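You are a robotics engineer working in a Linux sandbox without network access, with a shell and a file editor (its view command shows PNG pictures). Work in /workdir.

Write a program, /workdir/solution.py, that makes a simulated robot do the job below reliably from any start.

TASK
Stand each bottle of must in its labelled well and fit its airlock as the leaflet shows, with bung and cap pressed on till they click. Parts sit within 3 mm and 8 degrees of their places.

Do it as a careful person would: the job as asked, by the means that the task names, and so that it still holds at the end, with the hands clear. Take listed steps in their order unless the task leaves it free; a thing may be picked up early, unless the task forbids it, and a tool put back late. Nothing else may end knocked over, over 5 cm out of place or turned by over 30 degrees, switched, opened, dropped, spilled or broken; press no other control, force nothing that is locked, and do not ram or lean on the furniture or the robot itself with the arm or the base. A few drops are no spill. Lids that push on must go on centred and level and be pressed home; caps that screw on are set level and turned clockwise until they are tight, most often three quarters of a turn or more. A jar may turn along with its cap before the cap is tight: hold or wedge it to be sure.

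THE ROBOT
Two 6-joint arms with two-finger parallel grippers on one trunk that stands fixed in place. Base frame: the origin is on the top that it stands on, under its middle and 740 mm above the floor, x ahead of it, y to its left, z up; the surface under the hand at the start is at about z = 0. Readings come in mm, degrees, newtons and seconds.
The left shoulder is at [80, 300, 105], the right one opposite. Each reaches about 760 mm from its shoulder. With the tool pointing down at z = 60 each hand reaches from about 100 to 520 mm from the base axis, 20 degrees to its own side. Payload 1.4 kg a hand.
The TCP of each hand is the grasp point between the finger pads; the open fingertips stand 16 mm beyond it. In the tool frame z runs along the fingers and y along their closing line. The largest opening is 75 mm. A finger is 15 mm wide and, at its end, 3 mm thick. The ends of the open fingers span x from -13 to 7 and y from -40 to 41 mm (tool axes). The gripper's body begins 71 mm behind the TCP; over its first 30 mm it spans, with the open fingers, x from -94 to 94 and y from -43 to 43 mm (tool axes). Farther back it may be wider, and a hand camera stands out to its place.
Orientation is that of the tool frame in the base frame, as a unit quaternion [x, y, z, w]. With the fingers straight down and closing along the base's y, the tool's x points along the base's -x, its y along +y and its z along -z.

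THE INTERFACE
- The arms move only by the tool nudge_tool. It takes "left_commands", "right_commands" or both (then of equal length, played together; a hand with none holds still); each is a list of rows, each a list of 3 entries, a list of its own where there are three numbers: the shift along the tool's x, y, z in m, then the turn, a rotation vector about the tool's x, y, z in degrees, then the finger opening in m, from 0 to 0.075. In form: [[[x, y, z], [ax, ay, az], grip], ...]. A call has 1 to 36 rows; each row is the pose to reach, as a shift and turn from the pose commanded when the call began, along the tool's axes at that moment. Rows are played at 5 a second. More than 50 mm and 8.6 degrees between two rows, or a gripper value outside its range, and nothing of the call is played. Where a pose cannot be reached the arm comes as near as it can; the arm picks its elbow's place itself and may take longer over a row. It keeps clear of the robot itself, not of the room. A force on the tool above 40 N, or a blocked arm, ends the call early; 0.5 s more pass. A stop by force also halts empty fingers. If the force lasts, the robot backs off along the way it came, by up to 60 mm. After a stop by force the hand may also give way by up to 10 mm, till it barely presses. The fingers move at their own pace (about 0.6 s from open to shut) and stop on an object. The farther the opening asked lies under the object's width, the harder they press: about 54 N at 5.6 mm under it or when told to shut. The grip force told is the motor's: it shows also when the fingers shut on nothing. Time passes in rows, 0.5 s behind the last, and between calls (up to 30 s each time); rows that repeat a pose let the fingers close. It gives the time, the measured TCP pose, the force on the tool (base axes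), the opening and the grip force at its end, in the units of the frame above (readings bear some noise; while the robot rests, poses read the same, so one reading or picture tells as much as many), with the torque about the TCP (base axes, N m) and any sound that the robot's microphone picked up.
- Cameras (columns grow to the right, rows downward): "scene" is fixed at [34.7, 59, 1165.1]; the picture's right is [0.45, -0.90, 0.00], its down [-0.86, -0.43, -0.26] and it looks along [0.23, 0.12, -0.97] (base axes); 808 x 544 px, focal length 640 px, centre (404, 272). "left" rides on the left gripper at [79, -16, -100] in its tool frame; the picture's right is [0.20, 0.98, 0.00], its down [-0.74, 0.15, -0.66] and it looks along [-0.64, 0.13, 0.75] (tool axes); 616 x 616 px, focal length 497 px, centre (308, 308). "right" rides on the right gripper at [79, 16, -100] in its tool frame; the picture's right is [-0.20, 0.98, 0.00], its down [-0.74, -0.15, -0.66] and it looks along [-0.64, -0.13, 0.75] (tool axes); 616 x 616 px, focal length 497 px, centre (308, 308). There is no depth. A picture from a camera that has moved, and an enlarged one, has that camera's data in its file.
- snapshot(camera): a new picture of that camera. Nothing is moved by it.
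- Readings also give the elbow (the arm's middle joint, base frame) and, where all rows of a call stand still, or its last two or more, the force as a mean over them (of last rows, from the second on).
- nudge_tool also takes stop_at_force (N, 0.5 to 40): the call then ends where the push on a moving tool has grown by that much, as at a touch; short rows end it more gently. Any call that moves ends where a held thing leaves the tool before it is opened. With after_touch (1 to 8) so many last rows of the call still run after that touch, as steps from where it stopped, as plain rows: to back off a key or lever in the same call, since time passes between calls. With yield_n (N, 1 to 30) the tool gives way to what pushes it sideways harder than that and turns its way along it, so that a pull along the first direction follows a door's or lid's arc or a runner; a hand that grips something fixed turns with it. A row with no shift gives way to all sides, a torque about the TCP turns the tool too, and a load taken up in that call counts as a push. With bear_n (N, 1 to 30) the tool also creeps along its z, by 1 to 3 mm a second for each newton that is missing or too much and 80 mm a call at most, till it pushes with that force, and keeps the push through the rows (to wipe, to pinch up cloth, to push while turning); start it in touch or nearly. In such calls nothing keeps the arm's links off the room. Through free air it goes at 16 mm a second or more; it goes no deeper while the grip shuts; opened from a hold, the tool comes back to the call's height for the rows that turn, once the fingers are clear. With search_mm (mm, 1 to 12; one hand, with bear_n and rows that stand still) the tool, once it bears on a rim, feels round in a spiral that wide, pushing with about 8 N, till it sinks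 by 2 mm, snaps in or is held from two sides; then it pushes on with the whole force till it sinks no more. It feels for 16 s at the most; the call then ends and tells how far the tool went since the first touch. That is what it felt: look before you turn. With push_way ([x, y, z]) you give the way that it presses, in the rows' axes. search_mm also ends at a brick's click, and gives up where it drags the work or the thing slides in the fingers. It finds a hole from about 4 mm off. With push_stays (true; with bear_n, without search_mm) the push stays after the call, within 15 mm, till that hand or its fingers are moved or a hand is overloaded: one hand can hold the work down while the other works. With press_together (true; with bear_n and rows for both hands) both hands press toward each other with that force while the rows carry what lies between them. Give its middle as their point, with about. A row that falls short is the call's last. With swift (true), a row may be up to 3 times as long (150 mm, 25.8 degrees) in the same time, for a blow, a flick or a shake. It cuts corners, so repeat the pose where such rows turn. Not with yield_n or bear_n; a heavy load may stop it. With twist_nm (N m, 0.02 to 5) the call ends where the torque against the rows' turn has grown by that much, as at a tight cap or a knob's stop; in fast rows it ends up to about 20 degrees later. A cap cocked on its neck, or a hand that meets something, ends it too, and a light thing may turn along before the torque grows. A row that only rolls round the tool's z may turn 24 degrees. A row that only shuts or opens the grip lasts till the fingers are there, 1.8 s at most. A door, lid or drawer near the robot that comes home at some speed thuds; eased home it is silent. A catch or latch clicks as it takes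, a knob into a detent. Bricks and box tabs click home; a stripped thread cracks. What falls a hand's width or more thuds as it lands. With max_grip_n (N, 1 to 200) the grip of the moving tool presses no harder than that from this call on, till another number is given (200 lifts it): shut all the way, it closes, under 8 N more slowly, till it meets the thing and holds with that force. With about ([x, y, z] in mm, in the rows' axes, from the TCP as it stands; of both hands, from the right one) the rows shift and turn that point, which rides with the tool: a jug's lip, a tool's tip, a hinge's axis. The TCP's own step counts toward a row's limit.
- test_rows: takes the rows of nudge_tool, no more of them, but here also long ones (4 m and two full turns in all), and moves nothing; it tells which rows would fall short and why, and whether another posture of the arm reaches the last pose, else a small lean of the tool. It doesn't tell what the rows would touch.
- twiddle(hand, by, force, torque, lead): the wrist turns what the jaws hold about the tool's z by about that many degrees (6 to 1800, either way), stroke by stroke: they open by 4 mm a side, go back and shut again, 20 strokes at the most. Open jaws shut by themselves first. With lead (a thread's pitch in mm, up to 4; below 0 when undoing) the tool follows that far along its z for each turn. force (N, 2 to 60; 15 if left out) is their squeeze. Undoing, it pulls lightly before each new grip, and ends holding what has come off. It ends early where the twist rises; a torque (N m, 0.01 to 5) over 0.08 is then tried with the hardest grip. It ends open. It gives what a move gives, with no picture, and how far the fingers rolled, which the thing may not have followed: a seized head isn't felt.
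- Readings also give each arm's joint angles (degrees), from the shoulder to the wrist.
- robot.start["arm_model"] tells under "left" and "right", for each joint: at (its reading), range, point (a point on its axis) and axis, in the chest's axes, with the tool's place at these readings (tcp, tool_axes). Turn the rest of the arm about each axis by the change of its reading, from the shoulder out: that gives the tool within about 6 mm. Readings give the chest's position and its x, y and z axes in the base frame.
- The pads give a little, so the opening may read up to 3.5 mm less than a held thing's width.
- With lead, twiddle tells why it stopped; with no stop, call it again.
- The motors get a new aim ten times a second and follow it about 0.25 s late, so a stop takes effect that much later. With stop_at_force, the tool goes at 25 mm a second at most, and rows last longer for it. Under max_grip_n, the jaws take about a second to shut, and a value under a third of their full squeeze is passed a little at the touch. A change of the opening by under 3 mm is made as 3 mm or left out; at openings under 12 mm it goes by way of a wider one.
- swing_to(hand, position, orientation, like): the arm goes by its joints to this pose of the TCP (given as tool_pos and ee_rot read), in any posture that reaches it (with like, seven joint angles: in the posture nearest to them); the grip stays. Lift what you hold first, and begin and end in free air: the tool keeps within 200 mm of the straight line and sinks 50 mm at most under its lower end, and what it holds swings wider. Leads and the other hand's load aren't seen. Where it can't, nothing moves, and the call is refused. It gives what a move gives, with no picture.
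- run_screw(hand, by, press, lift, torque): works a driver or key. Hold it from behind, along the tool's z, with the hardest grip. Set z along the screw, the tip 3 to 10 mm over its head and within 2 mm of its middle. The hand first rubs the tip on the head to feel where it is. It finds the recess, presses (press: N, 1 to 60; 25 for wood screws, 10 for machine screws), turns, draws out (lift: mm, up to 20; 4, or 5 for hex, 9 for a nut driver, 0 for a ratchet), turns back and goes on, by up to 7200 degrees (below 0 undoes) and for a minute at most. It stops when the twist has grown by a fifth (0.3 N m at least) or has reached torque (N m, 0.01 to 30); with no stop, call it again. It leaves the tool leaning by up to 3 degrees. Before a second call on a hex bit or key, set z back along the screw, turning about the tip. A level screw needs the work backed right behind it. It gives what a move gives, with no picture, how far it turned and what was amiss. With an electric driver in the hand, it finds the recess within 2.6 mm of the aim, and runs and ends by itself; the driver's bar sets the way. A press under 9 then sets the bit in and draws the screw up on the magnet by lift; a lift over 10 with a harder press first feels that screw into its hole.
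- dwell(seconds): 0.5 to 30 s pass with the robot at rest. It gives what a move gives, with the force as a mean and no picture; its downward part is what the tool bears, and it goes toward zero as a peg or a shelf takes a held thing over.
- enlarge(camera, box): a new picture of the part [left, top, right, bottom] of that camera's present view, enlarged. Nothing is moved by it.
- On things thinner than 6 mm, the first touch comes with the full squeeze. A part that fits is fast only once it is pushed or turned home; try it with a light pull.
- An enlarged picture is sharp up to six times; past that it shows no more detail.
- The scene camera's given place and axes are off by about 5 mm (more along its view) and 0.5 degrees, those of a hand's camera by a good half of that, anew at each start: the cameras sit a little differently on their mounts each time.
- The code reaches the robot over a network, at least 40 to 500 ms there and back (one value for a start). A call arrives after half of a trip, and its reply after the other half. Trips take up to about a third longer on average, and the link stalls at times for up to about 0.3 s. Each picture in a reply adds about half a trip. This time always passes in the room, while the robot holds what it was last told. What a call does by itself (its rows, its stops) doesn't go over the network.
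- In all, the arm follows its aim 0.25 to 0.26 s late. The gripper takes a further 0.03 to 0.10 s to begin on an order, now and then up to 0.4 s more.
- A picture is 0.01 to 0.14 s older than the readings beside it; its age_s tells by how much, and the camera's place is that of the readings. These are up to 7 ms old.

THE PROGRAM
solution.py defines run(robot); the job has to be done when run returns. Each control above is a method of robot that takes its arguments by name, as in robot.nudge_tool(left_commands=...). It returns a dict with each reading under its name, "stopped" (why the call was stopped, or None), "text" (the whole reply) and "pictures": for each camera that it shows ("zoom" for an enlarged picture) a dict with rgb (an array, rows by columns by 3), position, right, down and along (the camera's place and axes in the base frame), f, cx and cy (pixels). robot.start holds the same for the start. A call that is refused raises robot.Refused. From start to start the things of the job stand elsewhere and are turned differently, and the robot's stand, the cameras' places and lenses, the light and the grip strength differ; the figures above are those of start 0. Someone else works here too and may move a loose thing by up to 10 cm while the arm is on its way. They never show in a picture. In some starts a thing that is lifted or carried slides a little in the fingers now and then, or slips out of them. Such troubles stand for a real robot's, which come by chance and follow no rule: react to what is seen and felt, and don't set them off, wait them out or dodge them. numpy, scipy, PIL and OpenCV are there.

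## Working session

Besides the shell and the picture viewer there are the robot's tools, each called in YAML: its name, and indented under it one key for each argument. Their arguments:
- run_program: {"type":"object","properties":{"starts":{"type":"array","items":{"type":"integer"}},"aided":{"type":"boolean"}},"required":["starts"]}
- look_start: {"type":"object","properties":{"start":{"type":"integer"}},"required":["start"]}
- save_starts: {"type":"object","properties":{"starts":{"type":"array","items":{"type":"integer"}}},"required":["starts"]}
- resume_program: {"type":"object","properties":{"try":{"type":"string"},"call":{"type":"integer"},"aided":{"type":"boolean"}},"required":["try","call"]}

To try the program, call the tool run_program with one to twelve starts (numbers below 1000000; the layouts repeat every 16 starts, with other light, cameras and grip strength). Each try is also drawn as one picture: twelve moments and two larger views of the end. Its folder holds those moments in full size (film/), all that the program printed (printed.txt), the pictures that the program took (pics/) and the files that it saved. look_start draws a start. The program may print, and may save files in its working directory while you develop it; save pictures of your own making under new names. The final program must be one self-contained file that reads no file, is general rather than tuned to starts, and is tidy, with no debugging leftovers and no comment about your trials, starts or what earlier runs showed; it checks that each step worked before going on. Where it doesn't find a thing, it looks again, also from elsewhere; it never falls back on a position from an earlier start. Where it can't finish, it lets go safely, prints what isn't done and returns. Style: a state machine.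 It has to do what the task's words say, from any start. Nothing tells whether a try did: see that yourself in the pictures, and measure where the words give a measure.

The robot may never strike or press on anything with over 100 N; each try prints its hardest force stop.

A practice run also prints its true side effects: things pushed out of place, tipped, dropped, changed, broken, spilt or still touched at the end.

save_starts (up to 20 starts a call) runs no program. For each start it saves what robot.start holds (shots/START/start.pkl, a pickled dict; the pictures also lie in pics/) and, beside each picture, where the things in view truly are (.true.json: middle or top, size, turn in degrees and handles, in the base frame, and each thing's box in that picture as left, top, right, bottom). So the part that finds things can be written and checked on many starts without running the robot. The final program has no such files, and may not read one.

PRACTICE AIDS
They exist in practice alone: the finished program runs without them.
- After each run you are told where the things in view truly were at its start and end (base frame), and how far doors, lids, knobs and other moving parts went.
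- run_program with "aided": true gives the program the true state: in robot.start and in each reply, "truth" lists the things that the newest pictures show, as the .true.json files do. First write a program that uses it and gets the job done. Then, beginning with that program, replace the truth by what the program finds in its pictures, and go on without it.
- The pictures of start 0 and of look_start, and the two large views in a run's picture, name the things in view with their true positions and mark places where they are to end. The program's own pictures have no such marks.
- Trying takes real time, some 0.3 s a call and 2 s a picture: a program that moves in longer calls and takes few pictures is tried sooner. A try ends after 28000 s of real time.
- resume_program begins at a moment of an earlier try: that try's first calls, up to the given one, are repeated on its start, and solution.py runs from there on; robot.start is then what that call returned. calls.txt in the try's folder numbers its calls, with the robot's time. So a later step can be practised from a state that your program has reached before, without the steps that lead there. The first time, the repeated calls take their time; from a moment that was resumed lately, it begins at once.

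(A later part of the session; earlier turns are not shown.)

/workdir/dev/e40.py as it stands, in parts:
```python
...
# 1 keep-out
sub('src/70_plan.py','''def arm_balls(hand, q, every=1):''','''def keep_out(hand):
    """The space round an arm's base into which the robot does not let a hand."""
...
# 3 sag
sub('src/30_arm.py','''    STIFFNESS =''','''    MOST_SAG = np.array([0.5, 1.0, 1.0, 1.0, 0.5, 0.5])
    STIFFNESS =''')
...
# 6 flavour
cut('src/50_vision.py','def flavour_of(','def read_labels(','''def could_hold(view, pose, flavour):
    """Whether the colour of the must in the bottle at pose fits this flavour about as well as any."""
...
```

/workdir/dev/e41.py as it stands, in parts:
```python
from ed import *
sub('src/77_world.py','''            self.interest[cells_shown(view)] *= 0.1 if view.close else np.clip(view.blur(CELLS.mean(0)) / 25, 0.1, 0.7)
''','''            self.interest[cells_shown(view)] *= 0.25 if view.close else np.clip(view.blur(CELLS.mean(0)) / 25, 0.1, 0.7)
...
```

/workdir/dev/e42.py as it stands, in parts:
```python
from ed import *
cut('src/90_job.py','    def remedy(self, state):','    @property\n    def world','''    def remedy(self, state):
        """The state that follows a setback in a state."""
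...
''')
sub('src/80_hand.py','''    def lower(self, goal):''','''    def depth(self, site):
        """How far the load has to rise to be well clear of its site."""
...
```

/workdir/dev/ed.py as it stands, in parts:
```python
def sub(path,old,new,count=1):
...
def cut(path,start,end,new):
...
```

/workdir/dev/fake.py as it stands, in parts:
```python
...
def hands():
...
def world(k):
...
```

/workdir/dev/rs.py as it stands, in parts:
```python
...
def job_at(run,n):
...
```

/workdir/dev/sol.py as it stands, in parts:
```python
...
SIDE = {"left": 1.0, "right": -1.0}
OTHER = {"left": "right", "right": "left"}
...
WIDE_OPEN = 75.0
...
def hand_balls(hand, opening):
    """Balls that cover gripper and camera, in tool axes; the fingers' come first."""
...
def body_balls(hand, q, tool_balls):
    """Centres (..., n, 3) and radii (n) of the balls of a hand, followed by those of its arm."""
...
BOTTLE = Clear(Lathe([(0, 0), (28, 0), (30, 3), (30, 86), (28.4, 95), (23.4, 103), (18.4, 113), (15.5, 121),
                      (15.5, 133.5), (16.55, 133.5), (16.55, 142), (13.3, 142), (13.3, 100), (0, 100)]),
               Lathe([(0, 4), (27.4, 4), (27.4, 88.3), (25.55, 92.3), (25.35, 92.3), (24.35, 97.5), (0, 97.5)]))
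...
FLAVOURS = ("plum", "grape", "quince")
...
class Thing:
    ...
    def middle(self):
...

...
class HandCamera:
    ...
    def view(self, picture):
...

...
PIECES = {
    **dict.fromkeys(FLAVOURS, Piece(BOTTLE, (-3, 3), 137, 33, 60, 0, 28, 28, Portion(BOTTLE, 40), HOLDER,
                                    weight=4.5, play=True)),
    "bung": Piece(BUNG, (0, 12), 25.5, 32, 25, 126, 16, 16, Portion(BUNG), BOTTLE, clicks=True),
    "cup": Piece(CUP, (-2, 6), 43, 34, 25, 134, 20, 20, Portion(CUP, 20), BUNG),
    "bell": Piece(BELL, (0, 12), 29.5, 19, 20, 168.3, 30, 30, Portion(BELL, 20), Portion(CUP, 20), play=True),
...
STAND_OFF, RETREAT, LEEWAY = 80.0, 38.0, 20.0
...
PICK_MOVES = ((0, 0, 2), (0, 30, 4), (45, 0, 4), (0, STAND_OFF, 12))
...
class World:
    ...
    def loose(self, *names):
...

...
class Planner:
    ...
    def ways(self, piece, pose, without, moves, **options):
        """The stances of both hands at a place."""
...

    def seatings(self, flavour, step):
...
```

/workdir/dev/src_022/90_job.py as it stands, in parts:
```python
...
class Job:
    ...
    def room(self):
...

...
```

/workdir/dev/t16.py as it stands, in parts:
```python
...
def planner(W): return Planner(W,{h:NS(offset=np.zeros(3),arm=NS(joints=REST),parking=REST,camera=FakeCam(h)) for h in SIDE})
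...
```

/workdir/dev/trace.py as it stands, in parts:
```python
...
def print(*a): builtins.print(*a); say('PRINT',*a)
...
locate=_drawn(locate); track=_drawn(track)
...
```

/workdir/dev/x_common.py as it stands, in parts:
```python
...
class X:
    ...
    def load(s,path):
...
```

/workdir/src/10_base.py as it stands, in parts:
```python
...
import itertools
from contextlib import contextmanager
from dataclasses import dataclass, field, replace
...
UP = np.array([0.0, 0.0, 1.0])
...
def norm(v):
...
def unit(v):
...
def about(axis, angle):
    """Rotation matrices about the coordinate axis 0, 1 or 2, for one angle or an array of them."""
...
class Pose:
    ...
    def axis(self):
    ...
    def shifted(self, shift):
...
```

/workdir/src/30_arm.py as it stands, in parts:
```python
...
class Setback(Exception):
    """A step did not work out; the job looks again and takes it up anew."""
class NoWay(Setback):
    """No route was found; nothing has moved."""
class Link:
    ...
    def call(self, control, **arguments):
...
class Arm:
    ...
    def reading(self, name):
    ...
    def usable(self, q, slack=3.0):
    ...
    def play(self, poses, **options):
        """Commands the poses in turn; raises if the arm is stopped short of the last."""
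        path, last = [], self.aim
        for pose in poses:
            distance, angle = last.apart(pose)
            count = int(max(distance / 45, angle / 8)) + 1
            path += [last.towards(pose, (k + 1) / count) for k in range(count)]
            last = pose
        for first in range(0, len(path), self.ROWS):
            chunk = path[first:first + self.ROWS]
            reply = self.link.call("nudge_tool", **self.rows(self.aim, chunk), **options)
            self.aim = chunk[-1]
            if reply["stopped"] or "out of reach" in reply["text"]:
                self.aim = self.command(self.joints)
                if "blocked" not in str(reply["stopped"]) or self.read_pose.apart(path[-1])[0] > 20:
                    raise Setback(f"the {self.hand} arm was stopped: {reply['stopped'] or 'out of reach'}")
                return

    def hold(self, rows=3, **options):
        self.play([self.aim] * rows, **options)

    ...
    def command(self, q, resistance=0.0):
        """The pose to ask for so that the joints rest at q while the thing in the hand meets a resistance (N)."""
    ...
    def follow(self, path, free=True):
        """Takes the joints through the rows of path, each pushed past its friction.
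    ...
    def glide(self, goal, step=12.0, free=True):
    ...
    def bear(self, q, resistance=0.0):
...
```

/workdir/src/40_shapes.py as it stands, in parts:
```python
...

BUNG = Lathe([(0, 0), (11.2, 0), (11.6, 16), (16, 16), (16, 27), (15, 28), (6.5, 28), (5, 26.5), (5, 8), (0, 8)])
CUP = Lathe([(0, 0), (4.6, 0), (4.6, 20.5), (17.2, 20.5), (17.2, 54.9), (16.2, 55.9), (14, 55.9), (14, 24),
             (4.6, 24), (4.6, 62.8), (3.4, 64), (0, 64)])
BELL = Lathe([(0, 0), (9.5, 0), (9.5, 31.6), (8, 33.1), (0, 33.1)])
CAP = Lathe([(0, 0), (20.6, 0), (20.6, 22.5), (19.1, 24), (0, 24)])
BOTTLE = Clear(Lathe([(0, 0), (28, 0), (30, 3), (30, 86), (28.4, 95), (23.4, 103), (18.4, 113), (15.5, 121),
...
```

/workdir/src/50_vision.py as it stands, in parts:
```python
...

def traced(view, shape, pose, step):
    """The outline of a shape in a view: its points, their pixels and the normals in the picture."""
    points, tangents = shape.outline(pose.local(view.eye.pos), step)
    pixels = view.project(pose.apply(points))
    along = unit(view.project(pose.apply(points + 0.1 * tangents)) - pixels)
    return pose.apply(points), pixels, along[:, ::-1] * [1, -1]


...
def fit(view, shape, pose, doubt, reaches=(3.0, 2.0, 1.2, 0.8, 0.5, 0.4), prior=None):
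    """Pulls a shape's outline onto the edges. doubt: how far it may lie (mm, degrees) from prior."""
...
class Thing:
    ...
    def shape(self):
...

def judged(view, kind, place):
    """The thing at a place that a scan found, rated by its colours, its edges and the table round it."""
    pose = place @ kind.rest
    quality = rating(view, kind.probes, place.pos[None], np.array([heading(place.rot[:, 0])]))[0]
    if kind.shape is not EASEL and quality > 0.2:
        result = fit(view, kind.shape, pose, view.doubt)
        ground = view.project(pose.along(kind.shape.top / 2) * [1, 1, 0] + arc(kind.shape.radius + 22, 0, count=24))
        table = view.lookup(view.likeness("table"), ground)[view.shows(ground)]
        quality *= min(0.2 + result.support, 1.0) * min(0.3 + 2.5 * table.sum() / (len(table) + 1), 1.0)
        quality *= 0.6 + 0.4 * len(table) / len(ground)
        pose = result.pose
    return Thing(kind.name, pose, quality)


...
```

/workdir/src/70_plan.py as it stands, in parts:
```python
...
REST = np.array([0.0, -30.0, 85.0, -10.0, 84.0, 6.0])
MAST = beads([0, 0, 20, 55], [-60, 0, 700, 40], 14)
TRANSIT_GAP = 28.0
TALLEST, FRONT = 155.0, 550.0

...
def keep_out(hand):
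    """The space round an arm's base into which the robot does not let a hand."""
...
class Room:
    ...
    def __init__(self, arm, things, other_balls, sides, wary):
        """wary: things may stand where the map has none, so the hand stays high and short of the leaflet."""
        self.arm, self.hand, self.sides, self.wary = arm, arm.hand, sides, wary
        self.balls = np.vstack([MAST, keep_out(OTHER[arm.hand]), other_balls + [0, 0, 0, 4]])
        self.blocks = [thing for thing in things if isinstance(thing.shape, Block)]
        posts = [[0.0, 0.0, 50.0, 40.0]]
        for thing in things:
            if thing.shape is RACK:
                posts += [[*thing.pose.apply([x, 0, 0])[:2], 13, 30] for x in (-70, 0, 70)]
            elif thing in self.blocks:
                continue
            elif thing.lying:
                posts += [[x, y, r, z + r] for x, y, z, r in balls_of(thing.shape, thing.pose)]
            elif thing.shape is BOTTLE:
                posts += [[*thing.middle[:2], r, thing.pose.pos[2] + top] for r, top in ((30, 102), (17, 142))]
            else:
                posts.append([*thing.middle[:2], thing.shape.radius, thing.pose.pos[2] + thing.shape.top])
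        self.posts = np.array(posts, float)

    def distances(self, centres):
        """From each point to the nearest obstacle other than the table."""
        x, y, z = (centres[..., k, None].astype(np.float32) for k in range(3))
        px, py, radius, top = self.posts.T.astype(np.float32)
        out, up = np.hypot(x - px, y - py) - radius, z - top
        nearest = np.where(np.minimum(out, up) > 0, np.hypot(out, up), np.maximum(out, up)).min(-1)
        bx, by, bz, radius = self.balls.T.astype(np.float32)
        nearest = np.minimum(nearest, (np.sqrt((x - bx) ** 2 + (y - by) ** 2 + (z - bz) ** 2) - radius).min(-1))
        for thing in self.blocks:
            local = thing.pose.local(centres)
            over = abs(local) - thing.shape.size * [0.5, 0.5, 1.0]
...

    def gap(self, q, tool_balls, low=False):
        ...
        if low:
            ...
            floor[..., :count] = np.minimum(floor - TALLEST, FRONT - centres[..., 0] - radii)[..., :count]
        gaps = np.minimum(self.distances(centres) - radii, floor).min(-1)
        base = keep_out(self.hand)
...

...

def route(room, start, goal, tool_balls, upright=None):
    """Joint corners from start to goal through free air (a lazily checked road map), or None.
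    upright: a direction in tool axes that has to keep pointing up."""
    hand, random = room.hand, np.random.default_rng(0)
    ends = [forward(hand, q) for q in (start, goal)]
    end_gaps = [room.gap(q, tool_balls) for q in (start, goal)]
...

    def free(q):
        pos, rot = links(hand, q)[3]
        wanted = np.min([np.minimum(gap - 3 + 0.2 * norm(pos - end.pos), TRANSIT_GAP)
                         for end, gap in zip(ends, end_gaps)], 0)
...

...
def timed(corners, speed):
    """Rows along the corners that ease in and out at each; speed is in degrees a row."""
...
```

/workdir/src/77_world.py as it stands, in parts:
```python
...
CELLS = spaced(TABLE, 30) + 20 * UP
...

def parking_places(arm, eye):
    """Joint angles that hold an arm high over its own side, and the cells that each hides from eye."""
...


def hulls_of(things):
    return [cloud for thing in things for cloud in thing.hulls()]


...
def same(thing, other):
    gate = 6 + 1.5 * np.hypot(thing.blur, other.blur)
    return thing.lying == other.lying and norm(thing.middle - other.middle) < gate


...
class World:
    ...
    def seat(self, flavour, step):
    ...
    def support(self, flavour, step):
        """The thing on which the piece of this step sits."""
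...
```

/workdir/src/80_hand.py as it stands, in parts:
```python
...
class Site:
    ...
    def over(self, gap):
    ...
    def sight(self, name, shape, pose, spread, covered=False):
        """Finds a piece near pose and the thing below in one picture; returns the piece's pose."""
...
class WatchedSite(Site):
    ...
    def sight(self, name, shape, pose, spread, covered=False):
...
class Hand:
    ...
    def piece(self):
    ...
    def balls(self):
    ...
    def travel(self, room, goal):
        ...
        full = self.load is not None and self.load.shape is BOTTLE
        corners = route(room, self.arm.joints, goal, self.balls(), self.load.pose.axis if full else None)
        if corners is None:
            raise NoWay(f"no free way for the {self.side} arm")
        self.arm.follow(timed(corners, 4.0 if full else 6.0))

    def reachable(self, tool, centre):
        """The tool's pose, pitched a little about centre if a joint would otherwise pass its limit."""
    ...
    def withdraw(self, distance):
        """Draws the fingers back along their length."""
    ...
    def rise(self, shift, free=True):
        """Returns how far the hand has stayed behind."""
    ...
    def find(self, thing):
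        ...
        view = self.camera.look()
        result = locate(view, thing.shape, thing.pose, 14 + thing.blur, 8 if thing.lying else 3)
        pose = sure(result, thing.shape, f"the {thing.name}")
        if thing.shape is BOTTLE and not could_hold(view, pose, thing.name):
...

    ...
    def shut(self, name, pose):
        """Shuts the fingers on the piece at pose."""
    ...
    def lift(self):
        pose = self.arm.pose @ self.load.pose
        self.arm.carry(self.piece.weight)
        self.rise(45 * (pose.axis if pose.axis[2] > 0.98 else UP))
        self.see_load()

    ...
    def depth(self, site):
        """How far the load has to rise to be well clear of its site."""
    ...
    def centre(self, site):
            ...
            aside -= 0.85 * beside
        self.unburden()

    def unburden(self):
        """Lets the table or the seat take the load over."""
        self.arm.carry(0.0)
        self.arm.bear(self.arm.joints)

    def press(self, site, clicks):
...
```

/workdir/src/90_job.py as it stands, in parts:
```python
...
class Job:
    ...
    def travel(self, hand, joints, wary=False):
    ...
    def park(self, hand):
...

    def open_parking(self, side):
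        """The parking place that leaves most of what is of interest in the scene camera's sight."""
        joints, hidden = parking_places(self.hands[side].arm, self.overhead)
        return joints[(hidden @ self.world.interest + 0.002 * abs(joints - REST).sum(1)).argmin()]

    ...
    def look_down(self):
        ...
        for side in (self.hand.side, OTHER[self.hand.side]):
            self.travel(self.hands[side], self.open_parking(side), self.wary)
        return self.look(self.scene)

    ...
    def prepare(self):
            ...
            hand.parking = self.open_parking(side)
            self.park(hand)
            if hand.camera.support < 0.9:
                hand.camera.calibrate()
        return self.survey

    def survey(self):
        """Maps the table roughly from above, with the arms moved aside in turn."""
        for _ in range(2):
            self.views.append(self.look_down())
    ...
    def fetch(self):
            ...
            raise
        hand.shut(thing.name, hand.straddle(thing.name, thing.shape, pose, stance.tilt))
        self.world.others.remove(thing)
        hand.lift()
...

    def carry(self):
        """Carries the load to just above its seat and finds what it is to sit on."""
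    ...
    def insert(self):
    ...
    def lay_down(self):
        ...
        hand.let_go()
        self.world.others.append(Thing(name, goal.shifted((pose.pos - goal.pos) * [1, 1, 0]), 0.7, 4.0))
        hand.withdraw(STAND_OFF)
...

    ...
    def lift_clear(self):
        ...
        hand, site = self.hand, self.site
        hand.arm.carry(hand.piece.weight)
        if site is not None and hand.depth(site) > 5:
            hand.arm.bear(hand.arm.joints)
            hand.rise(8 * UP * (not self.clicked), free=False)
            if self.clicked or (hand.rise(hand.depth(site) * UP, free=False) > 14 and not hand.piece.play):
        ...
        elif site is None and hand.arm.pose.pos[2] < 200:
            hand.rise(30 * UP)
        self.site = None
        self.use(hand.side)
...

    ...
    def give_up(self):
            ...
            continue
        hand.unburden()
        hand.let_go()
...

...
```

```bash
cd /workdir && export OMP_NUM_THREADS=1 OPENBLAS_NUM_THREADS=1 && cp -r src src_bak_038 && python3 - <<'E'
import sys; sys.path.insert(0,'dev')
from ed import *
# 1 resync
sub('src/10_base.py','from contextlib import contextmanager','from contextlib import contextmanager, suppress')
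sub('src/30_arm.py','''                self.aim = self.command(self.joints)
                if "blocked"''','''                self.rest()
                if "blocked"''')
sub('src/30_arm.py','''    def hold(self, rows=3''','''    def rest(self):
        """Commands the arm to stay where it is. After a stop, only a swing tells for sure what is commanded."""
        self.aim = self.command(self.joints)
        with suppress(Setback):
            self.link.call("swing_to", hand=self.hand, position=self.aim.pos.tolist(), like=self.reading("joint angles"),
                           orientation=Rotation.from_matrix(self.aim.rot).as_quat().tolist())

    def hold(self, rows=3''')
# 2 take the weight up in a call of its own
sub('src/80_hand.py','''        self.arm.carry(self.piece.weight)
        self.rise(45 * (pose.axis if pose.axis[2] > 0.98 else UP))
''','''        goal = self.arm.pose.shifted(45 * (pose.axis if pose.axis[2] > 0.98 else UP))
        if self.load.shape is BOTTLE:
            self.bear(self.piece.weight)
        self.arm.glide(self.reachable(goal, goal.pos))
''')
sub('src/80_hand.py','''    def unburden(self):
        """Lets the table or the seat take the load over."""
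        self.arm.carry(0.0)
        self.arm.bear(self.arm.joints)
''','''    def bear(self, weight):
        """Takes so much weight over from the table or the seat."""
        self.arm.carry(weight)
        self.arm.bear(self.arm.joints)
''')
sub('src/80_hand.py','self.unburden()','self.bear(0.0)',9)
sub('src/90_job.py','hand.unburden()','hand.bear(0.0)')
sub('src/90_job.py','''        hand.arm.carry(hand.piece.weight)
        if site is not None and hand.depth(site) > 5:
            hand.arm.bear(hand.arm.joints)
''','''        hand.bear(hand.piece.weight)
        if site is not None and hand.depth(site) > 5:
''')
sub('src/90_job.py','''            hand.rise(30 * UP)
''','''            with suppress(Setback):
                hand.rise(30 * UP)
''')
# 3 the other arm
sub('src/70_plan.py','TRANSIT_GAP = 28.0\n','ARMS_APART = 34.0\nTRANSIT_GAPS = ((28.0, 0.2), (18.0, 0.08), (10.0, 0.02))\n')
sub('src/70_plan.py','''        self.balls = np.vstack([MAST, keep_out(OTHER[arm.hand]), other_balls + [0, 0, 0, 4]])
''','''        self.balls = np.vstack([other_balls, MAST, keep_out(OTHER[arm.hand])])
        self.moving = np.arange(len(self.balls)) < len(other_balls)
''')
sub('src/70_plan.py','''    def distances(self, centres):
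        """From each point to the nearest obstacle other than the table."""''','''    def distances(self, centres, margin=4.0):
        """From each point to the nearest obstacle other than the table; margin widens the other arm."""''')
sub('src/70_plan.py','''        bx, by, bz, radius = self.balls.T.astype(np.float32)
''','''        bx, by, bz, radius = (self.balls + np.outer(self.moving, [0, 0, 0, margin])).T.astype(np.float32)
''')
sub('src/70_plan.py','gaps = np.minimum(self.distances(centres) - radii, floor)','gaps = np.minimum(self.distances(centres, ARMS_APART) - radii, floor)')
cut('src/77_world.py','def parking_places','def hulls_of','''def parking_places(arm, eye, aside, above):
    """Joint angles that hold an arm so far to its own side and its hand so high, and the cells that each hides from eye."""
    q = np.array(list(itertools.product(range(-50, 51, 25), range(-60, 1, 15), range(35, 136, 25),
                                        range(-70, 51, 30), REST[4:5], REST[5:])), float)
    centres, radii = body_balls(arm.hand, q, hand_balls(arm.hand, WIDE_OPEN)[::3])
    x, y, z = centres[..., 0], centres[..., 1] * SIDE[arm.hand], centres[..., 2]
    fine = ((x - radii > -300) & (x + radii < 480) & (y - radii > aside) & (y + radii < 415)).all(1)
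    fine &= ((z - radii)[:, :16] > above).all(1) & arm.usable(q, 6.0) & (q[:, 1:4].sum(1) > 15)
    offsets = centres[fine] - eye
    along = offsets @ unit(CELLS - eye).T
    return q[fine], (norm(offsets)[..., None] ** 2 - along ** 2 < (radii[:, None] + 15) ** 2).any(1)


''')
sub('src/90_job.py','''    def open_parking(self, side):
        """The parking place that leaves most of what is of interest in the scene camera's sight."""
        joints, hidden = parking_places(self.hands[side].arm, self.overhead)
''','''    def open_parking(self, side, aside=180.0, above=430.0):
        """The parking place that leaves most of what is of interest in the scene camera's sight."""
        joints, hidden = parking_places(self.hands[side].arm, self.overhead, aside, above)
''')
sub('src/90_job.py','self.travel(self.hands[side], self.open_parking(side), self.wary)','self.travel(self.hands[side], self.open_parking(side, 90.0, 290.0), self.wary)')
# 4 routes
sub('src/70_plan.py','''def route(room, start, goal, tool_balls, upright=None):
    """Joint corners from start to goal through free air (a lazily checked road map), or None.
    upright: a direction in tool axes that has to keep pointing up."""
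    hand, random = room.hand, np.random.default_rng(0)
''','''def route(room, start, goal, tool_balls, upright, widest, widening):
    """Joint corners from start to goal through free air (a lazily checked road map), or None.
    upright: a direction in tool axes that has to keep pointing up, or None.
    The gap that it keeps grows from those at its ends by widening for each mm, up to widest."""
    hand, random = room.hand, np.random.default_rng(int(widest))
''')
sub('src/70_plan.py','np.minimum(gap - 3 + 0.2 * norm(pos - end.pos), TRANSIT_GAP)','np.minimum(gap - 3 + widening * norm(pos - end.pos), widest)')
sub('src/80_hand.py','''        corners = route(room, self.arm.joints, goal, self.balls(), self.load.pose.axis if full else None)
        if corners is None:
            raise NoWay(f"no free way for the {self.side} arm")
        self.arm.follow(timed(corners, 4.0 if full else 6.0))
''','''        for widest, widening in TRANSIT_GAPS:
            corners = route(room, self.arm.joints, goal, self.balls(), self.load.pose.axis if full else None, widest, widening)
            if corners is not None:
                return self.arm.follow(timed(corners, (4.0 if full else 6.0) * min(widest / 24, 1.0)))
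        raise NoWay(f"no free way for the {self.side} arm")
''')
sub('src/90_job.py','''        self.park(hand)
        return self.choose

    def give_up''','''        try:
            self.park(hand)
        except NoWay:
            hand.withdraw(RETREAT)
            raise
        return self.choose

    def give_up''')
# 5 lying cups
sub('src/50_vision.py','''def judged(view''','''def look_alikes(pose):
    """The pose of a thing and, if it is a lying cup, that with its ends exchanged."""
    return [pose] if pose.axis[2] >= 0.7 else [pose, pose @ Pose(76.4 * UP, about(0, 180.0))]


def judged(view''')
sub('src/50_vision.py','''        result = fit(view, kind.shape, pose, view.doubt)
''','''        result = max((fit(view, kind.shape, guess, view.doubt) for guess in look_alikes(pose)), key=support)
''')
sub('src/50_vision.py','''def traced(view''','''def support(result):
    return result.support


def traced(view''')
sub('src/77_world.py','''    return thing.lying == other.lying and norm(thing.middle - other.middle) < gate
''','''    return thing.lying == other.lying and any(norm(pose.along(thing.shape.top / 2) - other.middle) < gate
                                              for pose in look_alikes(thing.pose))
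''')
sub('src/80_hand.py','''        result = locate(view, thing.shape, thing.pose, 14 + thing.blur, 8 if thing.lying else 3)
''','''        result = max((locate(view, thing.shape, guess, 14 + thing.blur, 8 if thing.lying else 3)
                      for guess in look_alikes(thing.pose)), key=support)
''')
sub('src/90_job.py','''            raise
        hand.shut(thing.name''','''            raise
        if pose.axis @ thing.pose.axis < 0:
            thing.pose, thing.blur = look_alikes(thing.pose)[-1], 2.0
            self.planner.tried.pop()
            raise Setback(f"the {thing.name} lies the other way round")
        hand.shut(thing.name''')
sub('src/90_job.py','(pose.pos - goal.pos) * [1, 1, 0]), 0.7, 4.0))','(pose.pos - goal.pos) * [1, 1, 0]), 1.0, 2.0))')
E
python3 dev/build.py devlog.py trace.py; grep -n "support" src/*.py | grep -v "result.support\|self.support" | head -20; grep -h INSPECT runs/03[48]_start*/dev.txt | awk '{$1="";print}' | sort -k2,2 -s | cut -c1-90
```

```text
src/50_vision.py:181:    """A fitted pose; support is the share of its outline in sight that lies on edges."""
src/50_vision.py:183:    support: float
src/50_vision.py:187:def support(result):
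src/50_vision.py:301:        result = max((fit(view, kind.shape, guess, view.doubt) for guess in look_alikes(pose)), key=support)
src/50_vision.py:361:    return far if far.support > near.support + 0.06 else near
src/77_world.py:95:    def support(self, flavour, step):
src/80_hand.py:183:                      for guess in look_alikes(thing.pose)), key=support)
src/90_job.py:121:            if hand.camera.support < 0.9:
src/90_job.py:256:        seat, below = self.world.seat(flavour, step), self.world.support(flavour, step)
 INSPECT bell [-0.71 -0.24 0.8 ] ang 0.0 True
 INSPECT bell [0.1 0.15 0.58] ang 0.1 True
 INSPECT bell [-0.53 -0.52 0.71] ang 0.1 True
 INSPECT bell [0.03 0.22 0.19] ang 0.1 True
 INSPECT bell [-0.39 -0.46 0.8 ] ang 0.1 True
 INSPECT bell [-0.16 -0.39 0.52] ang 0.0 True
 INSPECT bell [-0.41 0.45 0.71] ang 0.1 True
 INSPECT bell [-0.17 -0.47 0.7 ] ang 0.1 True
 INSPECT bell [-1.01 -1.11 0.44] ang 0.1 True
 INSPECT bell [-0.46 -0.31 0.7 ] ang 0.1 True
 INSPECT bell [0.34 0.62 0.44] ang 0.1 True
 INSPECT bell [-0.33 0.05 0.55] ang 0.1 True
 INSPECT bell [-0.14 0.01 0.22] ang 0.0 True
 INSPECT bung [-1.2 0.19 0.91] ang 0.8 True
 INSPECT bung [-0.87 0.79 0.77] ang 1.4 True
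 INSPECT bung [-0.79 0.51 0.47] ang 1.0 True
 INSPECT bung [-0.45 0.74 0.38] ang 0.8 True
 INSPECT bung [-0.84 0.82 0.66] ang 1.1 True
 INSPECT bung [-0.76 0.58 0.47] ang 1.0 True
 INSPECT bung [-0.7 -0.74 0.55] ang 0.7 True
 INSPECT bung [-0.31 0.49 0.19] ang 0.9 True
 INSPECT bung [-0.57 0.39 0.29] ang 0.8 True
 INSPECT bung [-0.98 0.42 0.62] ang 1.0 True
 INSPECT bung [-0.91 -0.68 0.6 ] ang 0.6 True
 INSPECT bung [-0.71 0.45 0.41] ang 0.8 True
 INSPECT bung [-1.07 0.16 0.64] ang 0.9 True
 INSPECT bung [-1.51 -0.13 1.15] ang 1.6 True
 INSPECT bung [-0.37 0.8 0.44] ang 0.9 True
 INSPECT bung [-0.41 0.61 0.3 ] ang 0.8 True
 INSPECT bung [-0.22 0.95 0.59] ang 0.6 True
 INSPECT bung [-0.75 0.09 0.32] ang 0.8 True
 INSPECT bung [-1.01 0.32 0.67] ang 0.8 True
 INSPECT bung [-1.37 0.22 1.08] ang 1.3 True
 INSPECT bung [-0.87 0.4 0.51] ang 0.8 True
 INSPECT bung [-1.15 0.8 0.85] ang 0.7 True
 INSPECT bung [-0.56 0.78 0.46] ang 1.0 True
 INSPECT bung [-1.07 -0.21 0.61] ang 1.0 True
 INSPECT bung [-0.63 0.1 0.21] ang 0.9 True
 INSPECT bung [-0.37 0.84 0.45] ang 1.0 True
 INSPECT cap [-0.62 -1.08 0.4 ] ang 0.3 True
 INSPECT cap [-0.81 -0.48 0.39] ang 0.3 True
 INSPECT cap [-0.83 -0.61 0.44] ang 0.2 True
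 INSPECT cap [-1.02 -1.08 0.7 ] ang 0.1 True
 INSPECT cap [-1.09 -0.61 0.56] ang 0.2 True
 INSPECT cap [-1.11 0.7 0.6 ] ang 0.2 True
 INSPECT cap [-1.04 -1.12 0.71] ang 0.4 True
 INSPECT cap [-1.25 -0.75 0.71] ang 0.3 True
 INSPECT cap [-0.55 -1.53 0.61] ang 0.2 True
 INSPECT cap [-1.33 0.37 0.61] ang 0.3 True
 INSPECT cap [-1.32 0.19 0.55] ang 0.1 True
 INSPECT cap [ 5.08 13.71 -20.1 ] ang 8.6 False
 INSPECT cup [ 2.12 -0.76 -0.77] ang 1.8 True
 INSPECT cup [ 2.69 2.72 -3.12] ang 2.4 True
 INSPECT cup [ 0.76 1.3 -1.22] ang 1.9 True
 INSPECT cup [ 0.78 0.63 -0.8 ] ang 2.0 True
 INSPECT cup [ 1.6 1.21 -1.01] ang 1.5 True
 INSPECT cup [ 0.94 -0.84 -0.67] ang 1.8 True
 INSPECT cup [ 1.12 0.62 -0.89] ang 1.8 True
 INSPECT cup [ 0.96 1.66 -1. ] ang 1.6 True
 INSPECT cup [ 1.62 0.17 -1.16] ang 1.9 True
 INSPECT cup [ 1.08 1.92 -1.3 ] ang 1.7 True
 INSPECT cup [1.18 0.22 0.95] ang 0.3 True
 INSPECT cup [ 1.1 1.35 -1.21] ang 1.8 True
 INSPECT cup [ 1.35 0.99 -1.18] ang 1.7 True
 INSPECT cup [ 0.77 1.77 -1.24] ang 1.8 True
 INSPECT cup [ 1.54 -0.31 -1.51] ang 2.1 True
 INSPECT cup [ 1.9 -0.91 -0.28] ang 1.3 True
 INSPECT cup [1.71 3.03 1.96] ang 0.7 True
 INSPECT cup [ 1.27 -0.64 -1.03] ang 1.8 True
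 INSPECT cup [ 1. -0.99 -1.06] ang 1.9 True
 INSPECT cup [ 1.49 -0.74 -0.83] ang 1.4 True
 INSPECT cup [ 1.48 0.42 -1.12] ang 1.7 True
 INSPECT cup [1.94 2.88 1.6 ] ang 0.8 True
 INSPECT grape [-0.52 0.17 0.16] [-0.39 -0.01] ang 0.2 True
 INSPECT grape [1.5 0.87 0.12] [1.6 0.82] ang 0.6 True
 INSPECT grape [-0.54 -0.42 0.57] [ 0.08 -0.86] ang 0.5 True
 INSPECT grape [-0.68 0.85 0.57] [-0.2 0.52] ang 1.3 True
 INSPECT grape [-0.08 0.66 0.46] [0.37 0.32] ang 0.6 True
 INSPECT grape [ 0.2 0.06 -0.87] [0.24 0.71] ang 0.3 True
 INSPECT grape [1.41 0.32 0.09] [1.39 0.19] ang 0.3 True
 INSPECT grape [-0.26 -1.02 1.14] [ 0.71 -0.88] ang 0.8 True
 INSPECT grape [-1.94 1.55 1.26] [0.3 1.08] ang 1.0 True
 INSPECT grape [-1.15 0.48 1.2 ] [0.49 0.61] ang 0.5 True
 INSPECT plum [ 0.48 0.46 -1.22] [-0.79 1.38] ang 0.5 True
 INSPECT plum [-0.9 1.31 1.18] [0.63 0.5 ] ang 0.5 True
 INSPECT plum [-0.78 0.98 1. ] [0.38 0.07] ang 0.6 True
 INSPECT plum [0.17 0.71 0.29] [0.47 0.5 ] ang 0.4 True
 INSPECT plum [-2.86 0.96 1.5 ] [-0.49 0.64] ang 0.7 True
 INSPECT plum [-0.71 -0.32 0.92] [-0.17 -1.23] ang 0.1 True
 INSPECT plum [ 0.28 -1.21 -0.32] [ 0.29 -0.75] ang 0.2 True
 INSPECT plum [1.33 0.34 1.32] [-0.47 0.21] ang 0.8 True
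 INSPECT plum [ 0.15 -0.97 0.71] [ 0.78 -0.88] ang 0.4 True
 INSPECT plum [-0.17 0.47 -0.02] [-0.19 0.48] ang 1.1 True
 INSPECT quince [-0.09 0.32 0.36] [ 0.15 -0.03] ang 0.3 True
 INSPECT quince [-1.41 0.85 1.65] [-0.16 0.36] ang 0.9 True
 INSPECT quince [-0.97 -0.31 0.8 ] [-1.63 -0.93] ang 0.4 True
 INSPECT quince [-0.81 0.05 0.42] [-0.55 -0.38] ang 0.3 True
 INSPECT quince [ 0.24 -0.54 0.27] [ 0.53 -0.56] ang 0.4 True
 INSPECT quince [ 0.32 -0.73 0.2 ] [ 0.3 -0.98] ang 0.2 True
 INSPECT quince [0.59 1.8 2.9 ] [-1.04 -1.75] ang 0.7 True
 INSPECT quince [-0.7 0.24 1.11] [ 0.07 -0.31] ang 0.5 True
 INSPECT quince [ 2.01 -0.19 -1.17] [0.44 0.61] ang 0.5 True
 INSPECT quince [-3.02 -1.52 1.86] [-0.57 -1.59] ang 0.3 True
```

```bash
cd /workdir && export OMP_NUM_THREADS=1 OPENBLAS_NUM_THREADS=1 && grep "INSPECT cup" runs/03[48]_start*/dev.txt | cut -c1-120; python3 - <<'E'
import sys; sys.path.insert(0,'dev')
from ed import *
sub('src/40_shapes.py','(16, 16), (16, 27), (15, 28)','(16.1, 16), (16.1, 27), (15.1, 28)')
sub('src/40_shapes.py','(17.2, 20.5), (17.2, 54.9), (16.2, 55.9)','(17.1, 20.5), (17.1, 54.9), (16.1, 55.9)')
sub('src/40_shapes.py','(20.6, 0), (20.6, 22.5), (19.1, 24)','(20.65, 0), (20.65, 22.5), (19.15, 24)')
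E
python3 dev/build.py devlog.py trace.py; cat > dev/t45.py <<'E'
from rs import *
job,L=job_at('038_start63',642); h=job.hands['right']; room=job.planner.room('right')
for s in SIDE:
    for a in ((180,430),(90,290)): print(s,a,len(parking_places(job.hands[s].arm,job.overhead,*a)[0]),job.open_parking(s,*a))
for g in TRANSIT_GAPS:
    t=time.time(); print(g,route(room,h.arm.joints,job.open_parking('right'),h.balls(),None,*g),time.time()-t)
E
python3 dev/t45.py; cat dev/fake.py
```

```text
runs/034_start50/dev.txt:[522]   INSPECT cup [ 2.12 -0.76 -0.77]  ang 1.8 True
runs/034_start50/dev.txt:[566]   INSPECT cup [ 2.69  2.72 -3.12]  ang 2.4 True
runs/034_start52/dev.txt:[480]   INSPECT cup [ 0.76  1.3  -1.22]  ang 1.9 True
runs/034_start52/dev.txt:[528]   INSPECT cup [ 0.78  0.63 -0.8 ]  ang 2.0 True
runs/034_start52/dev.txt:[594]   INSPECT cup [ 1.6   1.21 -1.01]  ang 1.5 True
runs/034_start59/dev.txt:[480]   INSPECT cup [ 0.94 -0.84 -0.67]  ang 1.8 True
runs/034_start59/dev.txt:[520]   INSPECT cup [ 1.12  0.62 -0.89]  ang 1.8 True
runs/034_start59/dev.txt:[569]   INSPECT cup [ 0.96  1.66 -1.  ]  ang 1.6 True
runs/038_start48/dev.txt:[498]   INSPECT cup [ 1.62  0.17 -1.16]  ang 1.9 True
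runs/038_start48/dev.txt:[553]   INSPECT cup [ 1.08  1.92 -1.3 ]  ang 1.7 True
runs/038_start48/dev.txt:[801]   INSPECT cup [1.18 0.22 0.95]  ang 0.3 True
runs/038_start51/dev.txt:[517]   INSPECT cup [ 1.1   1.35 -1.21]  ang 1.8 True
runs/038_start51/dev.txt:[564]   INSPECT cup [ 1.35  0.99 -1.18]  ang 1.7 True
runs/038_start51/dev.txt:[610]   INSPECT cup [ 0.77  1.77 -1.24]  ang 1.8 True
runs/038_start55/dev.txt:[525]   INSPECT cup [ 1.54 -0.31 -1.51]  ang 2.1 True
runs/038_start55/dev.txt:[575]   INSPECT cup [ 1.9  -0.91 -0.28]  ang 1.3 True
runs/038_start55/dev.txt:[726]   INSPECT cup [1.71 3.03 1.96]  ang 0.7 True
runs/038_start57/dev.txt:[614]   INSPECT cup [ 1.27 -0.64 -1.03]  ang 1.8 True
runs/038_start57/dev.txt:[699]   INSPECT cup [ 1.   -0.99 -1.06]  ang 1.9 True
runs/038_start63/dev.txt:[495]   INSPECT cup [ 1.49 -0.74 -0.83]  ang 1.4 True
runs/038_start63/dev.txt:[540]   INSPECT cup [ 1.48  0.42 -1.12]  ang 1.7 True
runs/038_start63/dev.txt:[635]   INSPECT cup [1.94 2.88 1.6 ]  ang 0.8 True
left (180, 430) 12 [  0. -45. 110. -40.  84.   6.]
left (90, 290) 32 [  0. -45. 110. -40.  84.   6.]
right (180, 430) 12 [  0. -15. 110. -70.  84.   6.]
right (90, 290) 32 [ 25. -30. 135. -70.  84.   6.]
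from off import *
import sv,time
from types import SimpleNamespace as NS
ST=pickle.load(open('/workdir/shots/0/start.pkl','rb'))
class FakeLink:
    readings=ST; clicks=0
    def picture(s,c,box=None): return ST['pictures'][c]
def hands():
    L=FakeLink(); H={h:Hand(L,h) for h in SIDE}
    return H
def world(k):
    W=World()
    for u in sv.LAY[str(k)]:
        n=sv.NM[u['name']]; c=np.array(u['centre']); th=Thing(n,Pose(c-[0,0,u['size'][2]/2],about(2,u['yaw'])))
        if n=='cup' and c[2]<25: th.pose=Pose(c*[1,1,0],about(2,u['yaw']))@LYING['cup'].rest
        if n=='holder': W.holder=th
        else: W.others.append(th)
    W.wells=dict(zip(FLAVOURS,WELLS)); return WTraceback (most recent call last):
  File "/workdir/dev/t45.py", line 6, in <module>
    t=time.time(); print(g,route(room,h.arm.joints,job.open_parking('right'),h.balls(),None,*g),time.time()-t)
      ^^^^
NameError: name 'time' is not defined. Did you mean: 'timed'? Or did you forget to import 'time'?
```

```bash
cd /workdir && export OMP_NUM_THREADS=1 OPENBLAS_NUM_THREADS=1 && sed -i 's/^from rs import \*/from rs import *\nimport time/' dev/t45.py && python3 dev/t45.py; awk -F'[][]' '$2>=700 && $2<=727' runs/038_start55/dev.txt | cut -c1-150; awk -F'[][]' '$2>=615 && $2<=636' runs/038_start63/dev.txt | cut -c1-150
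```

```text
left (180, 430) 12 [  0. -45. 110. -40.  84.   6.]
left (90, 290) 32 [  0. -45. 110. -40.  84.   6.]
right (180, 430) 12 [  0. -15. 110. -70.  84.   6.]
right (90, 290) 32 [ 25. -30. 135. -70.  84.   6.]
(28.0, 0.2) None 0.303058385848999
(18.0, 0.08) [[ 71.66 -12.76 148.23 -45.76  94.63   0.34]
 [ 71.66 -16.78 143.37 -36.88  94.63   0.34]
 [  0.   -15.   110.   -70.    84.     6.  ]] 0.03701901435852051
(10.0, 0.02) [[ 71.66 -12.76 148.23 -45.76  94.63   0.34]
 [ 71.66 -16.78 143.37 -36.88  94.63   0.34]
 [  0.   -15.   110.   -70.    84.     6.  ]] 0.04261136054992676
[700]     fit CUP s0.73 v0.75 at [278.4 213.6 207.5] lean [ 0.5 -1.1] moved 0.1 0.1
[700]     fit BUNG s0.76 v0.66 at [278.5 214.4 157.3] lean [ 0.5 -0.8] moved 0.3 0.1
[700]   measure [-0.56  0.06 24.2 ] opening 32.8
[704]     trim [0.2 0.1 6.7]
[705]     fit ~CUP s0.77 v0.68 at [279.  213.1 211. ] lean [ 0.2 -2. ] moved 0.1 0.1
[705]     fit BUNG s0.72 v0.77 at [278.9 214.3 157.1] lean [ 0.5 -0.8] moved 0.4 0.1
[705]   measure [-0.08  0.45 17.98] opening 32.8
[709]     trim [-0.9  0.3  0.7]
[710]     fit CUP s0.72 v0.75 at [278.5 214.  206.9] lean [ 0.4 -0.9] moved 0.2 0.1
[710]     fit BUNG s0.74 v0.67 at [278.9 214.1 157.5] lean [ 0.6 -0.7] moved 0.4 0.2
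[710]   measure [-0.81  0.57 23.42] opening 32.8
[712]     trim [0.1 0.1 0.5]
[713]     fit CUP s0.68 v0.75 at [279.4 213.5 206.9] lean [ 0.4 -1.1] moved 0.0 0.0
[713]     fit BUNG s0.78 v0.67 at [278.4 214.3 157.4] lean [ 0.6 -0.8] moved 0.5 0.1
[713]   measure [ 0.61  0.01 23.53] opening 32.8
[717]     trim [0.1 0.3 5.6]
[718]     fit ~CUP s0.79 v0.68 at [278.6 213.1 209.9] lean [ 0.2 -1.6] moved 0.2 0.1
[718]     fit BUNG s0.70 v0.81 at [278.1 214.3 157.3] lean [ 0.5 -1. ] moved 0.3 0.2
[718]   measure [ 0.26  0.19 16.58] opening 32.8
[720]   push 5.0 [1.6, 0.1, 3.8] 32.8
[721]     fit ~CUP s0.68 v0.69 at [277.7 213.  192.6] lean [-0.1 -1. ] moved 0.6 1.0
[721]     fit BUNG s0.63 v0.66 at [277.1 212.6 155.4] lean [ 0.2 -1.5] moved 2.8 0.6
[721]   measure [0.62 0.98 1.2 ] opening 32.8
[721] STATE release t=1187
[722]   push 1.0 [0.2, 0.5, 2.0] 32.8
[725] STATE verify t=1195
[726]     fit ~CUP s0.75 v1.00 at [280.2 215.9 194.7] lean [ 0.2 -1.9] moved 6.1 0.4
[726]     fit BUNG s0.74 v0.68 at [278.5 214.  156.7] lean [-0.3 -1.4] moved 2.3 0.5
[726]   INSPECT cup [1.71 3.03 1.96]  ang 0.7 True
[726] STATE choose t=1195
[615]     fit ~CUP s0.78 v0.67 at [220.6 131.4 204.2] lean [ 0.1 -0.9] moved 0.2 0.1
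[615]     fit BUNG s0.65 v0.82 at [220.2 130.8 150.4] lean [ 0.5 -0. ] moved 0.6 0.1
[615]   measure [ 0.22  1.24 17.86] opening 32.6
[619]     trim [0.2 0.4 0.4]
[620]     fit CUP s0.68 v0.74 at [220.7 131.1 199.8] lean [ 0.3 -0.4] moved 0.1 0.1
[620]     fit BUNG s0.74 v0.68 at [221.1 130.8 150.8] lean [ 0.5 -0.1] moved 1.0 0.1
[620]   measure [-0.7   0.5  22.97] opening 32.6
[621]     trim [-0.1  0.3  0.1]
[622]     fit CUP s0.66 v0.74 at [221.4 130.9 199.9] lean [ 0.4 -0.3] moved 0.0 0.0
[622]     fit BUNG s0.72 v0.68 at [221.7 130.6 151. ] lean [ 0.5 -0.1] moved 0.6 0.0
[622]   measure [-0.68  0.49 22.91] opening 32.6
[623]     trim [-0.3  0.3  0. ]
[624]     fit CUP s0.68 v0.74 at [221.8 130.6 200. ] lean [ 0.5 -0.3] moved 0.1 0.0
[624]     fit BUNG s0.73 v0.67 at [221.  130.8 151. ] lean [ 0.5 -0.1] moved 0.8 0.1
[624]   measure [ 0.39  0.   22.93] opening 32.6
[626]     trim [-0.2  0.1  1.7]
[627]     fit ~CUP s0.76 v0.67 at [221.3 131.1 200.1] lean [ 0.3 -0.4] moved 0.5 0.3
[627]     fit BUNG s0.62 v0.83 at [220.6 130.9 150.6] lean [ 0.3 -0.3] moved 0.5 0.3
[627]   measure [ 0.44  0.54 13.47] opening 32.6
[629]   push 5.0 [0.7, 0.9, 4.3] 32.6
[630]     fit ~CUP s0.65 v0.67 at [221.7 131.4 186. ] lean [0. 0.] moved 0.3 0.2
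[630]     fit BUNG s0.64 v0.65 at [220.4 129.6 148.3] lean [ 0.5 -0.8] moved 2.7 0.5
[630]   measure [1.39 1.63 1.68] opening 32.6
[630] STATE release t=1133
[631]   push 1.0 [0.1, 0.5, 1.3] 32.6
[634] STATE verify t=1141
[635]     fit ~CUP s0.70 v1.00 at [221.5 131.7 187.8] lean [ 0.4 -0.5] moved 4.4 0.3
[635]     fit BUNG s0.65 v0.68 at [219.5 129.3 150.1] lean [-0.2 -1.1] moved 2.0 0.7
[635]   INSPECT cup [1.94 2.88 1.6 ]  ang 0.8 True
[635] STATE choose t=1141
```

```bash
cd /workdir && export OMP_NUM_THREADS=1 OPENBLAS_NUM_THREADS=1 && sed -i 's/    return H$/    for h in H.values(): h.parking=np.array([0,-15,110,-70,84,6.])\n    return H/' dev/fake.py && (python3 dev/t34.py 1 0 1 2 3 4 5 6 7 > v/a.txt & python3 dev/t34.py 2 8 9 10 11 12 13 14 15 > v/b.txt; wait); cat v/a.txt v/b.txt
```

```text
0 [ 6. -3. -5.] [4. 2. 4.] plL35:0 grL35:0 quL35:0 buL35:0 buL28:1 buL21:2 cuL28:0 cuL42:2 cuR-56:23* cuL56:9 beL42:2 beL35:3 beL56:6 caL35:0 caR42:1 caR7:14* caL35:0 20s
1 [-6. -4.  5.] [-6. -4.  6.] plL35:0 grL35:0 quR42:2 buL42:1 buR35:0 buR42:4 cuL35:1 cuR42:1 cuR35:0 beL35:1 beR35:1 beL35:2 caL42:3 caR35:0 caR42:2 17s
2 [ 5.  3. -6.] [6. 3. 6.] quL35:0 plL35:0 grL35:0 buR28:0 buL28:0 buL28:0 cuR42:1 cuL42:1 cuL35:2 beL35:1 beL35:1 beL35:2 caL35:3 caR42:1 caR28:8 18s
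3 [-4. -2.  5.] [ 6.  2. -4.] quR28:0 grR28:0 plR35:0 buL35:0 buL35:0 buR-14:20* buL28:0 cuR35:0 cuR35:0 cuR35:0 beR42:2 beR35:0 beR35:1 caR35:2 caR35:0 caR35:1 18s
4 [-6.  5.  5.] [ 3.  3. -4.] quL28:14* quR35:0 grL35:0 plL35:2 buL35:0 buL28:0 buR35:0 cuR35:0 cuR35:0 cuR35:0 beL35:0 beR35:0 beR28:5 caR35:0 caR42:1 caR35:1 26s
5 [-3.  4. -4.] [ 4. -4. -3.] plR77:13 grL35:0 quR28:0 buL35:0 buL35:0 buL35:0 cuR28:1 cuR28:1 STUCK {'plum': 3, 'grape': 3, 'quince': 2} 17s
6 [-5. -2. -4.] [ 4.  3. -4.] plL35:2 quR70:7 grL35:0 buL28:0 buL42:1 buL21:3 cuL35:0 cuR42:1 cuR49:4 beL35:0 beL35:1 beR56:7 caL42:3 caR42:1 caR-7:17* caL35:0 17s
7 [-6. -4. -6.] [ 4. -3.  3.] beL35:0* grL35:0 plL35:1 quL35:0 buL28:0 buL35:0 buL28:9 cuL35:1 cuR56:6 cuR91:8 beL42:1 beL35:1 beL49:3 caL42:1 caL35:1 caL35:1 22s
8 [-3. -2.  4.] [ 5. -5. -5.] buR0:4* plR56:5 quL28:2 grL35:0 buL35:0 buR28:1 buL0:18* buL28:1 cuR35:0 cuR28:1 cuR-56:26* cuL56:8 beR35:1 beR35:0 beR35:0 caR35:0 caR35:0 caR28:4 23s
9 [-4. -5. -4.] [-6. -4. -4.] quL35:0 grR84:12 plL35:0 buL35:0 buR35:0 buL28:0 cuL42:1 cuR35:0 cuR42:1 beL42:1 beR42:1 beR35:0 caL35:0 caR35:5 caR0:18* caL35:0 20s
10 [ 6. -4.  5.] [ 4. -5. -6.] grL28:6 quL35:0 plL42:1 buL35:0 buR35:0 buL28:1 cuL35:0 cuR42:1 cuL56:4 beL35:0 beL35:1 beL35:1 caL35:0 caR42:1 caL42:6 16s
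11 [3. 3. 5.] [-5.  4.  6.] grL35:1 quR35:0 plL35:0 buL35:0 buR35:0 buL28:0 cuR35:0 cuL35:0 cuR42:4 beR35:0 beR42:1 beL42:2 caR35:0 caR35:1 caR42:2 20s
12 [5. 4. 3.] [ 6. -2.  3.] grL35:0 quR56:4 plL42:1 buL35:0 buL35:0 buL28:1 cuL35:0 cuR35:0 cuL49:5 beR35:0 beR35:1 beL35:0 caR35:0 caR35:1 caR35:1 21s
13 [-5. -2. -3.] [-6.  2. -3.] plL35:0 quL35:0 grL35:0 buL28:0 buL35:3 buR49:3 cuL35:0 cuL35:0 STUCK {'plum': 3, 'grape': 2, 'quince': 3} 16s
14 [ 6.  5. -6.] [4. 3. 6.] quR35:0 grR35:0 plL49:4 buR35:0 buR35:1 buL35:0 cuR35:0 cuR35:0 cuR28:1 beR35:0 beR35:0 beR35:1 caR35:0 caR35:0 caL49:8 16s
15 [6. 2. 6.] [ 3.  5. -5.] caL42:1* plL28:2 grL63:14* grL28:0 quL42:1 buL28:3 buL35:1 buL28:1 cuL28:5 cuL35:5 cuL105:22* cuR77:7 beL35:24 beL35:7 beR42:2 caL35:23 caL35:8 caR42:1 35s
```

```bash
cd /workdir && export OMP_NUM_THREADS=1 OPENBLAS_NUM_THREADS=1 && cat > dev/t46.py <<'E'
from fake import *
import sys, sol
for k,zs in ((5,([-3,4,-4],[4,-4,-3])),(13,([-5,-2,-3],[-6,2,-3]))):
  for apart in (34,4):
    sol.ARMS_APART=apart
    H=hands(); W=world(k); P=Planner(W,H)
    for h,z in zip(H.values(),zs): h.arm.zero[3:]=z
    W.others=[t for t in W.others if t.name not in FLAVOURS+('bung',) and not (t.name=='cup' and not t.lying)]
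    W.built=dict(zip(FLAVOURS,(3,3,2) if k==5 else (3,2,3)))
    th=W.loose('cup')[0]; print(k,apart,th.middle,th.pose.axis,W.holder.pose.pos,[ (t.name,t.middle.round()) for t in W.others if norm(t.middle-th.middle)<150])
    picks=P.ways(PIECES['cup'],th.pose,th,PICK_MOVES); print(' picks',{k_:round(v.cost,1) for k_,v in picks.items()})
    f=[f for f in FLAVOURS if W.built[f]==2][0]
    print(' seat',{k_:round(v.cost,1) for k_,v in P.seatings(f,2).items()})
E
python3 dev/t46.py 2>&1 | sed 's/np.int64//g;s/np.float64//g'; head -20 dev/off.py
```

```text
Traceback (most recent call last):
  File "/workdir/dev/t46.py", line 10, in <module>
    th=W.loose('cup')[0]; print(k,apart,th.middle,th.pose.axis,W.holder.pose.pos,[ (t.name,t.middle.round()) for t in W.others if norm(t.middle-th.middle)<150])
       ~~~~~~~~~~~~~~^^^
IndexError: list index out of range
import sys; sys.path.insert(0,'/workdir/dev')
from sol import *
import pickle,json,glob
np.set_printoptions(precision=2,suppress=True,linewidth=170)
def rd(r,h): return Pose(np.array(r[h+'_tool_pos']),Rotation.from_quat(r[h+'_ee_rot']).as_matrix())
class Log:
    def __init__(s,run):
        s.start,L=pickle.load(open(glob.glob('/workdir/runs/%s*'%run)[0]+'/log.pkl','rb')); s.L={n:(c,k,r) for n,c,k,r in L}
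        s.dir=glob.glob('/workdir/runs/%s*'%run)[0]; files=[f for f in sorted(glob.glob(s.dir+'/pics/*.png'),key=lambda f:int(f.split('/')[-1].split('_')[0])) if '/000_' not in f]
        s.files=dict(zip([n for n,c,k,r in L if c in('snapshot','enlarge')],files))
    def pic(s,n):
        p=dict(list(s.L[n][2]['pictures'].values())[0]); p['rgb']=cv2.imdecode(p['rgb'],1) if p['rgb'] is not None else cv2.imread(s.files[n])[...,::-1].copy(); return p
    def readings(s,n):
        while n>0:
            if n in s.L and 'left_tool_pos' in s.L[n][2]: return s.L[n][2]
            n-=1
        return s.start
    def view(s,n,mount_shift=(0,0,0),tint=None):
        h=s.L[n][1]['camera']; p=s.pic(n)
        if h=='scene': v=View(p); v.tint=tint; return v
```

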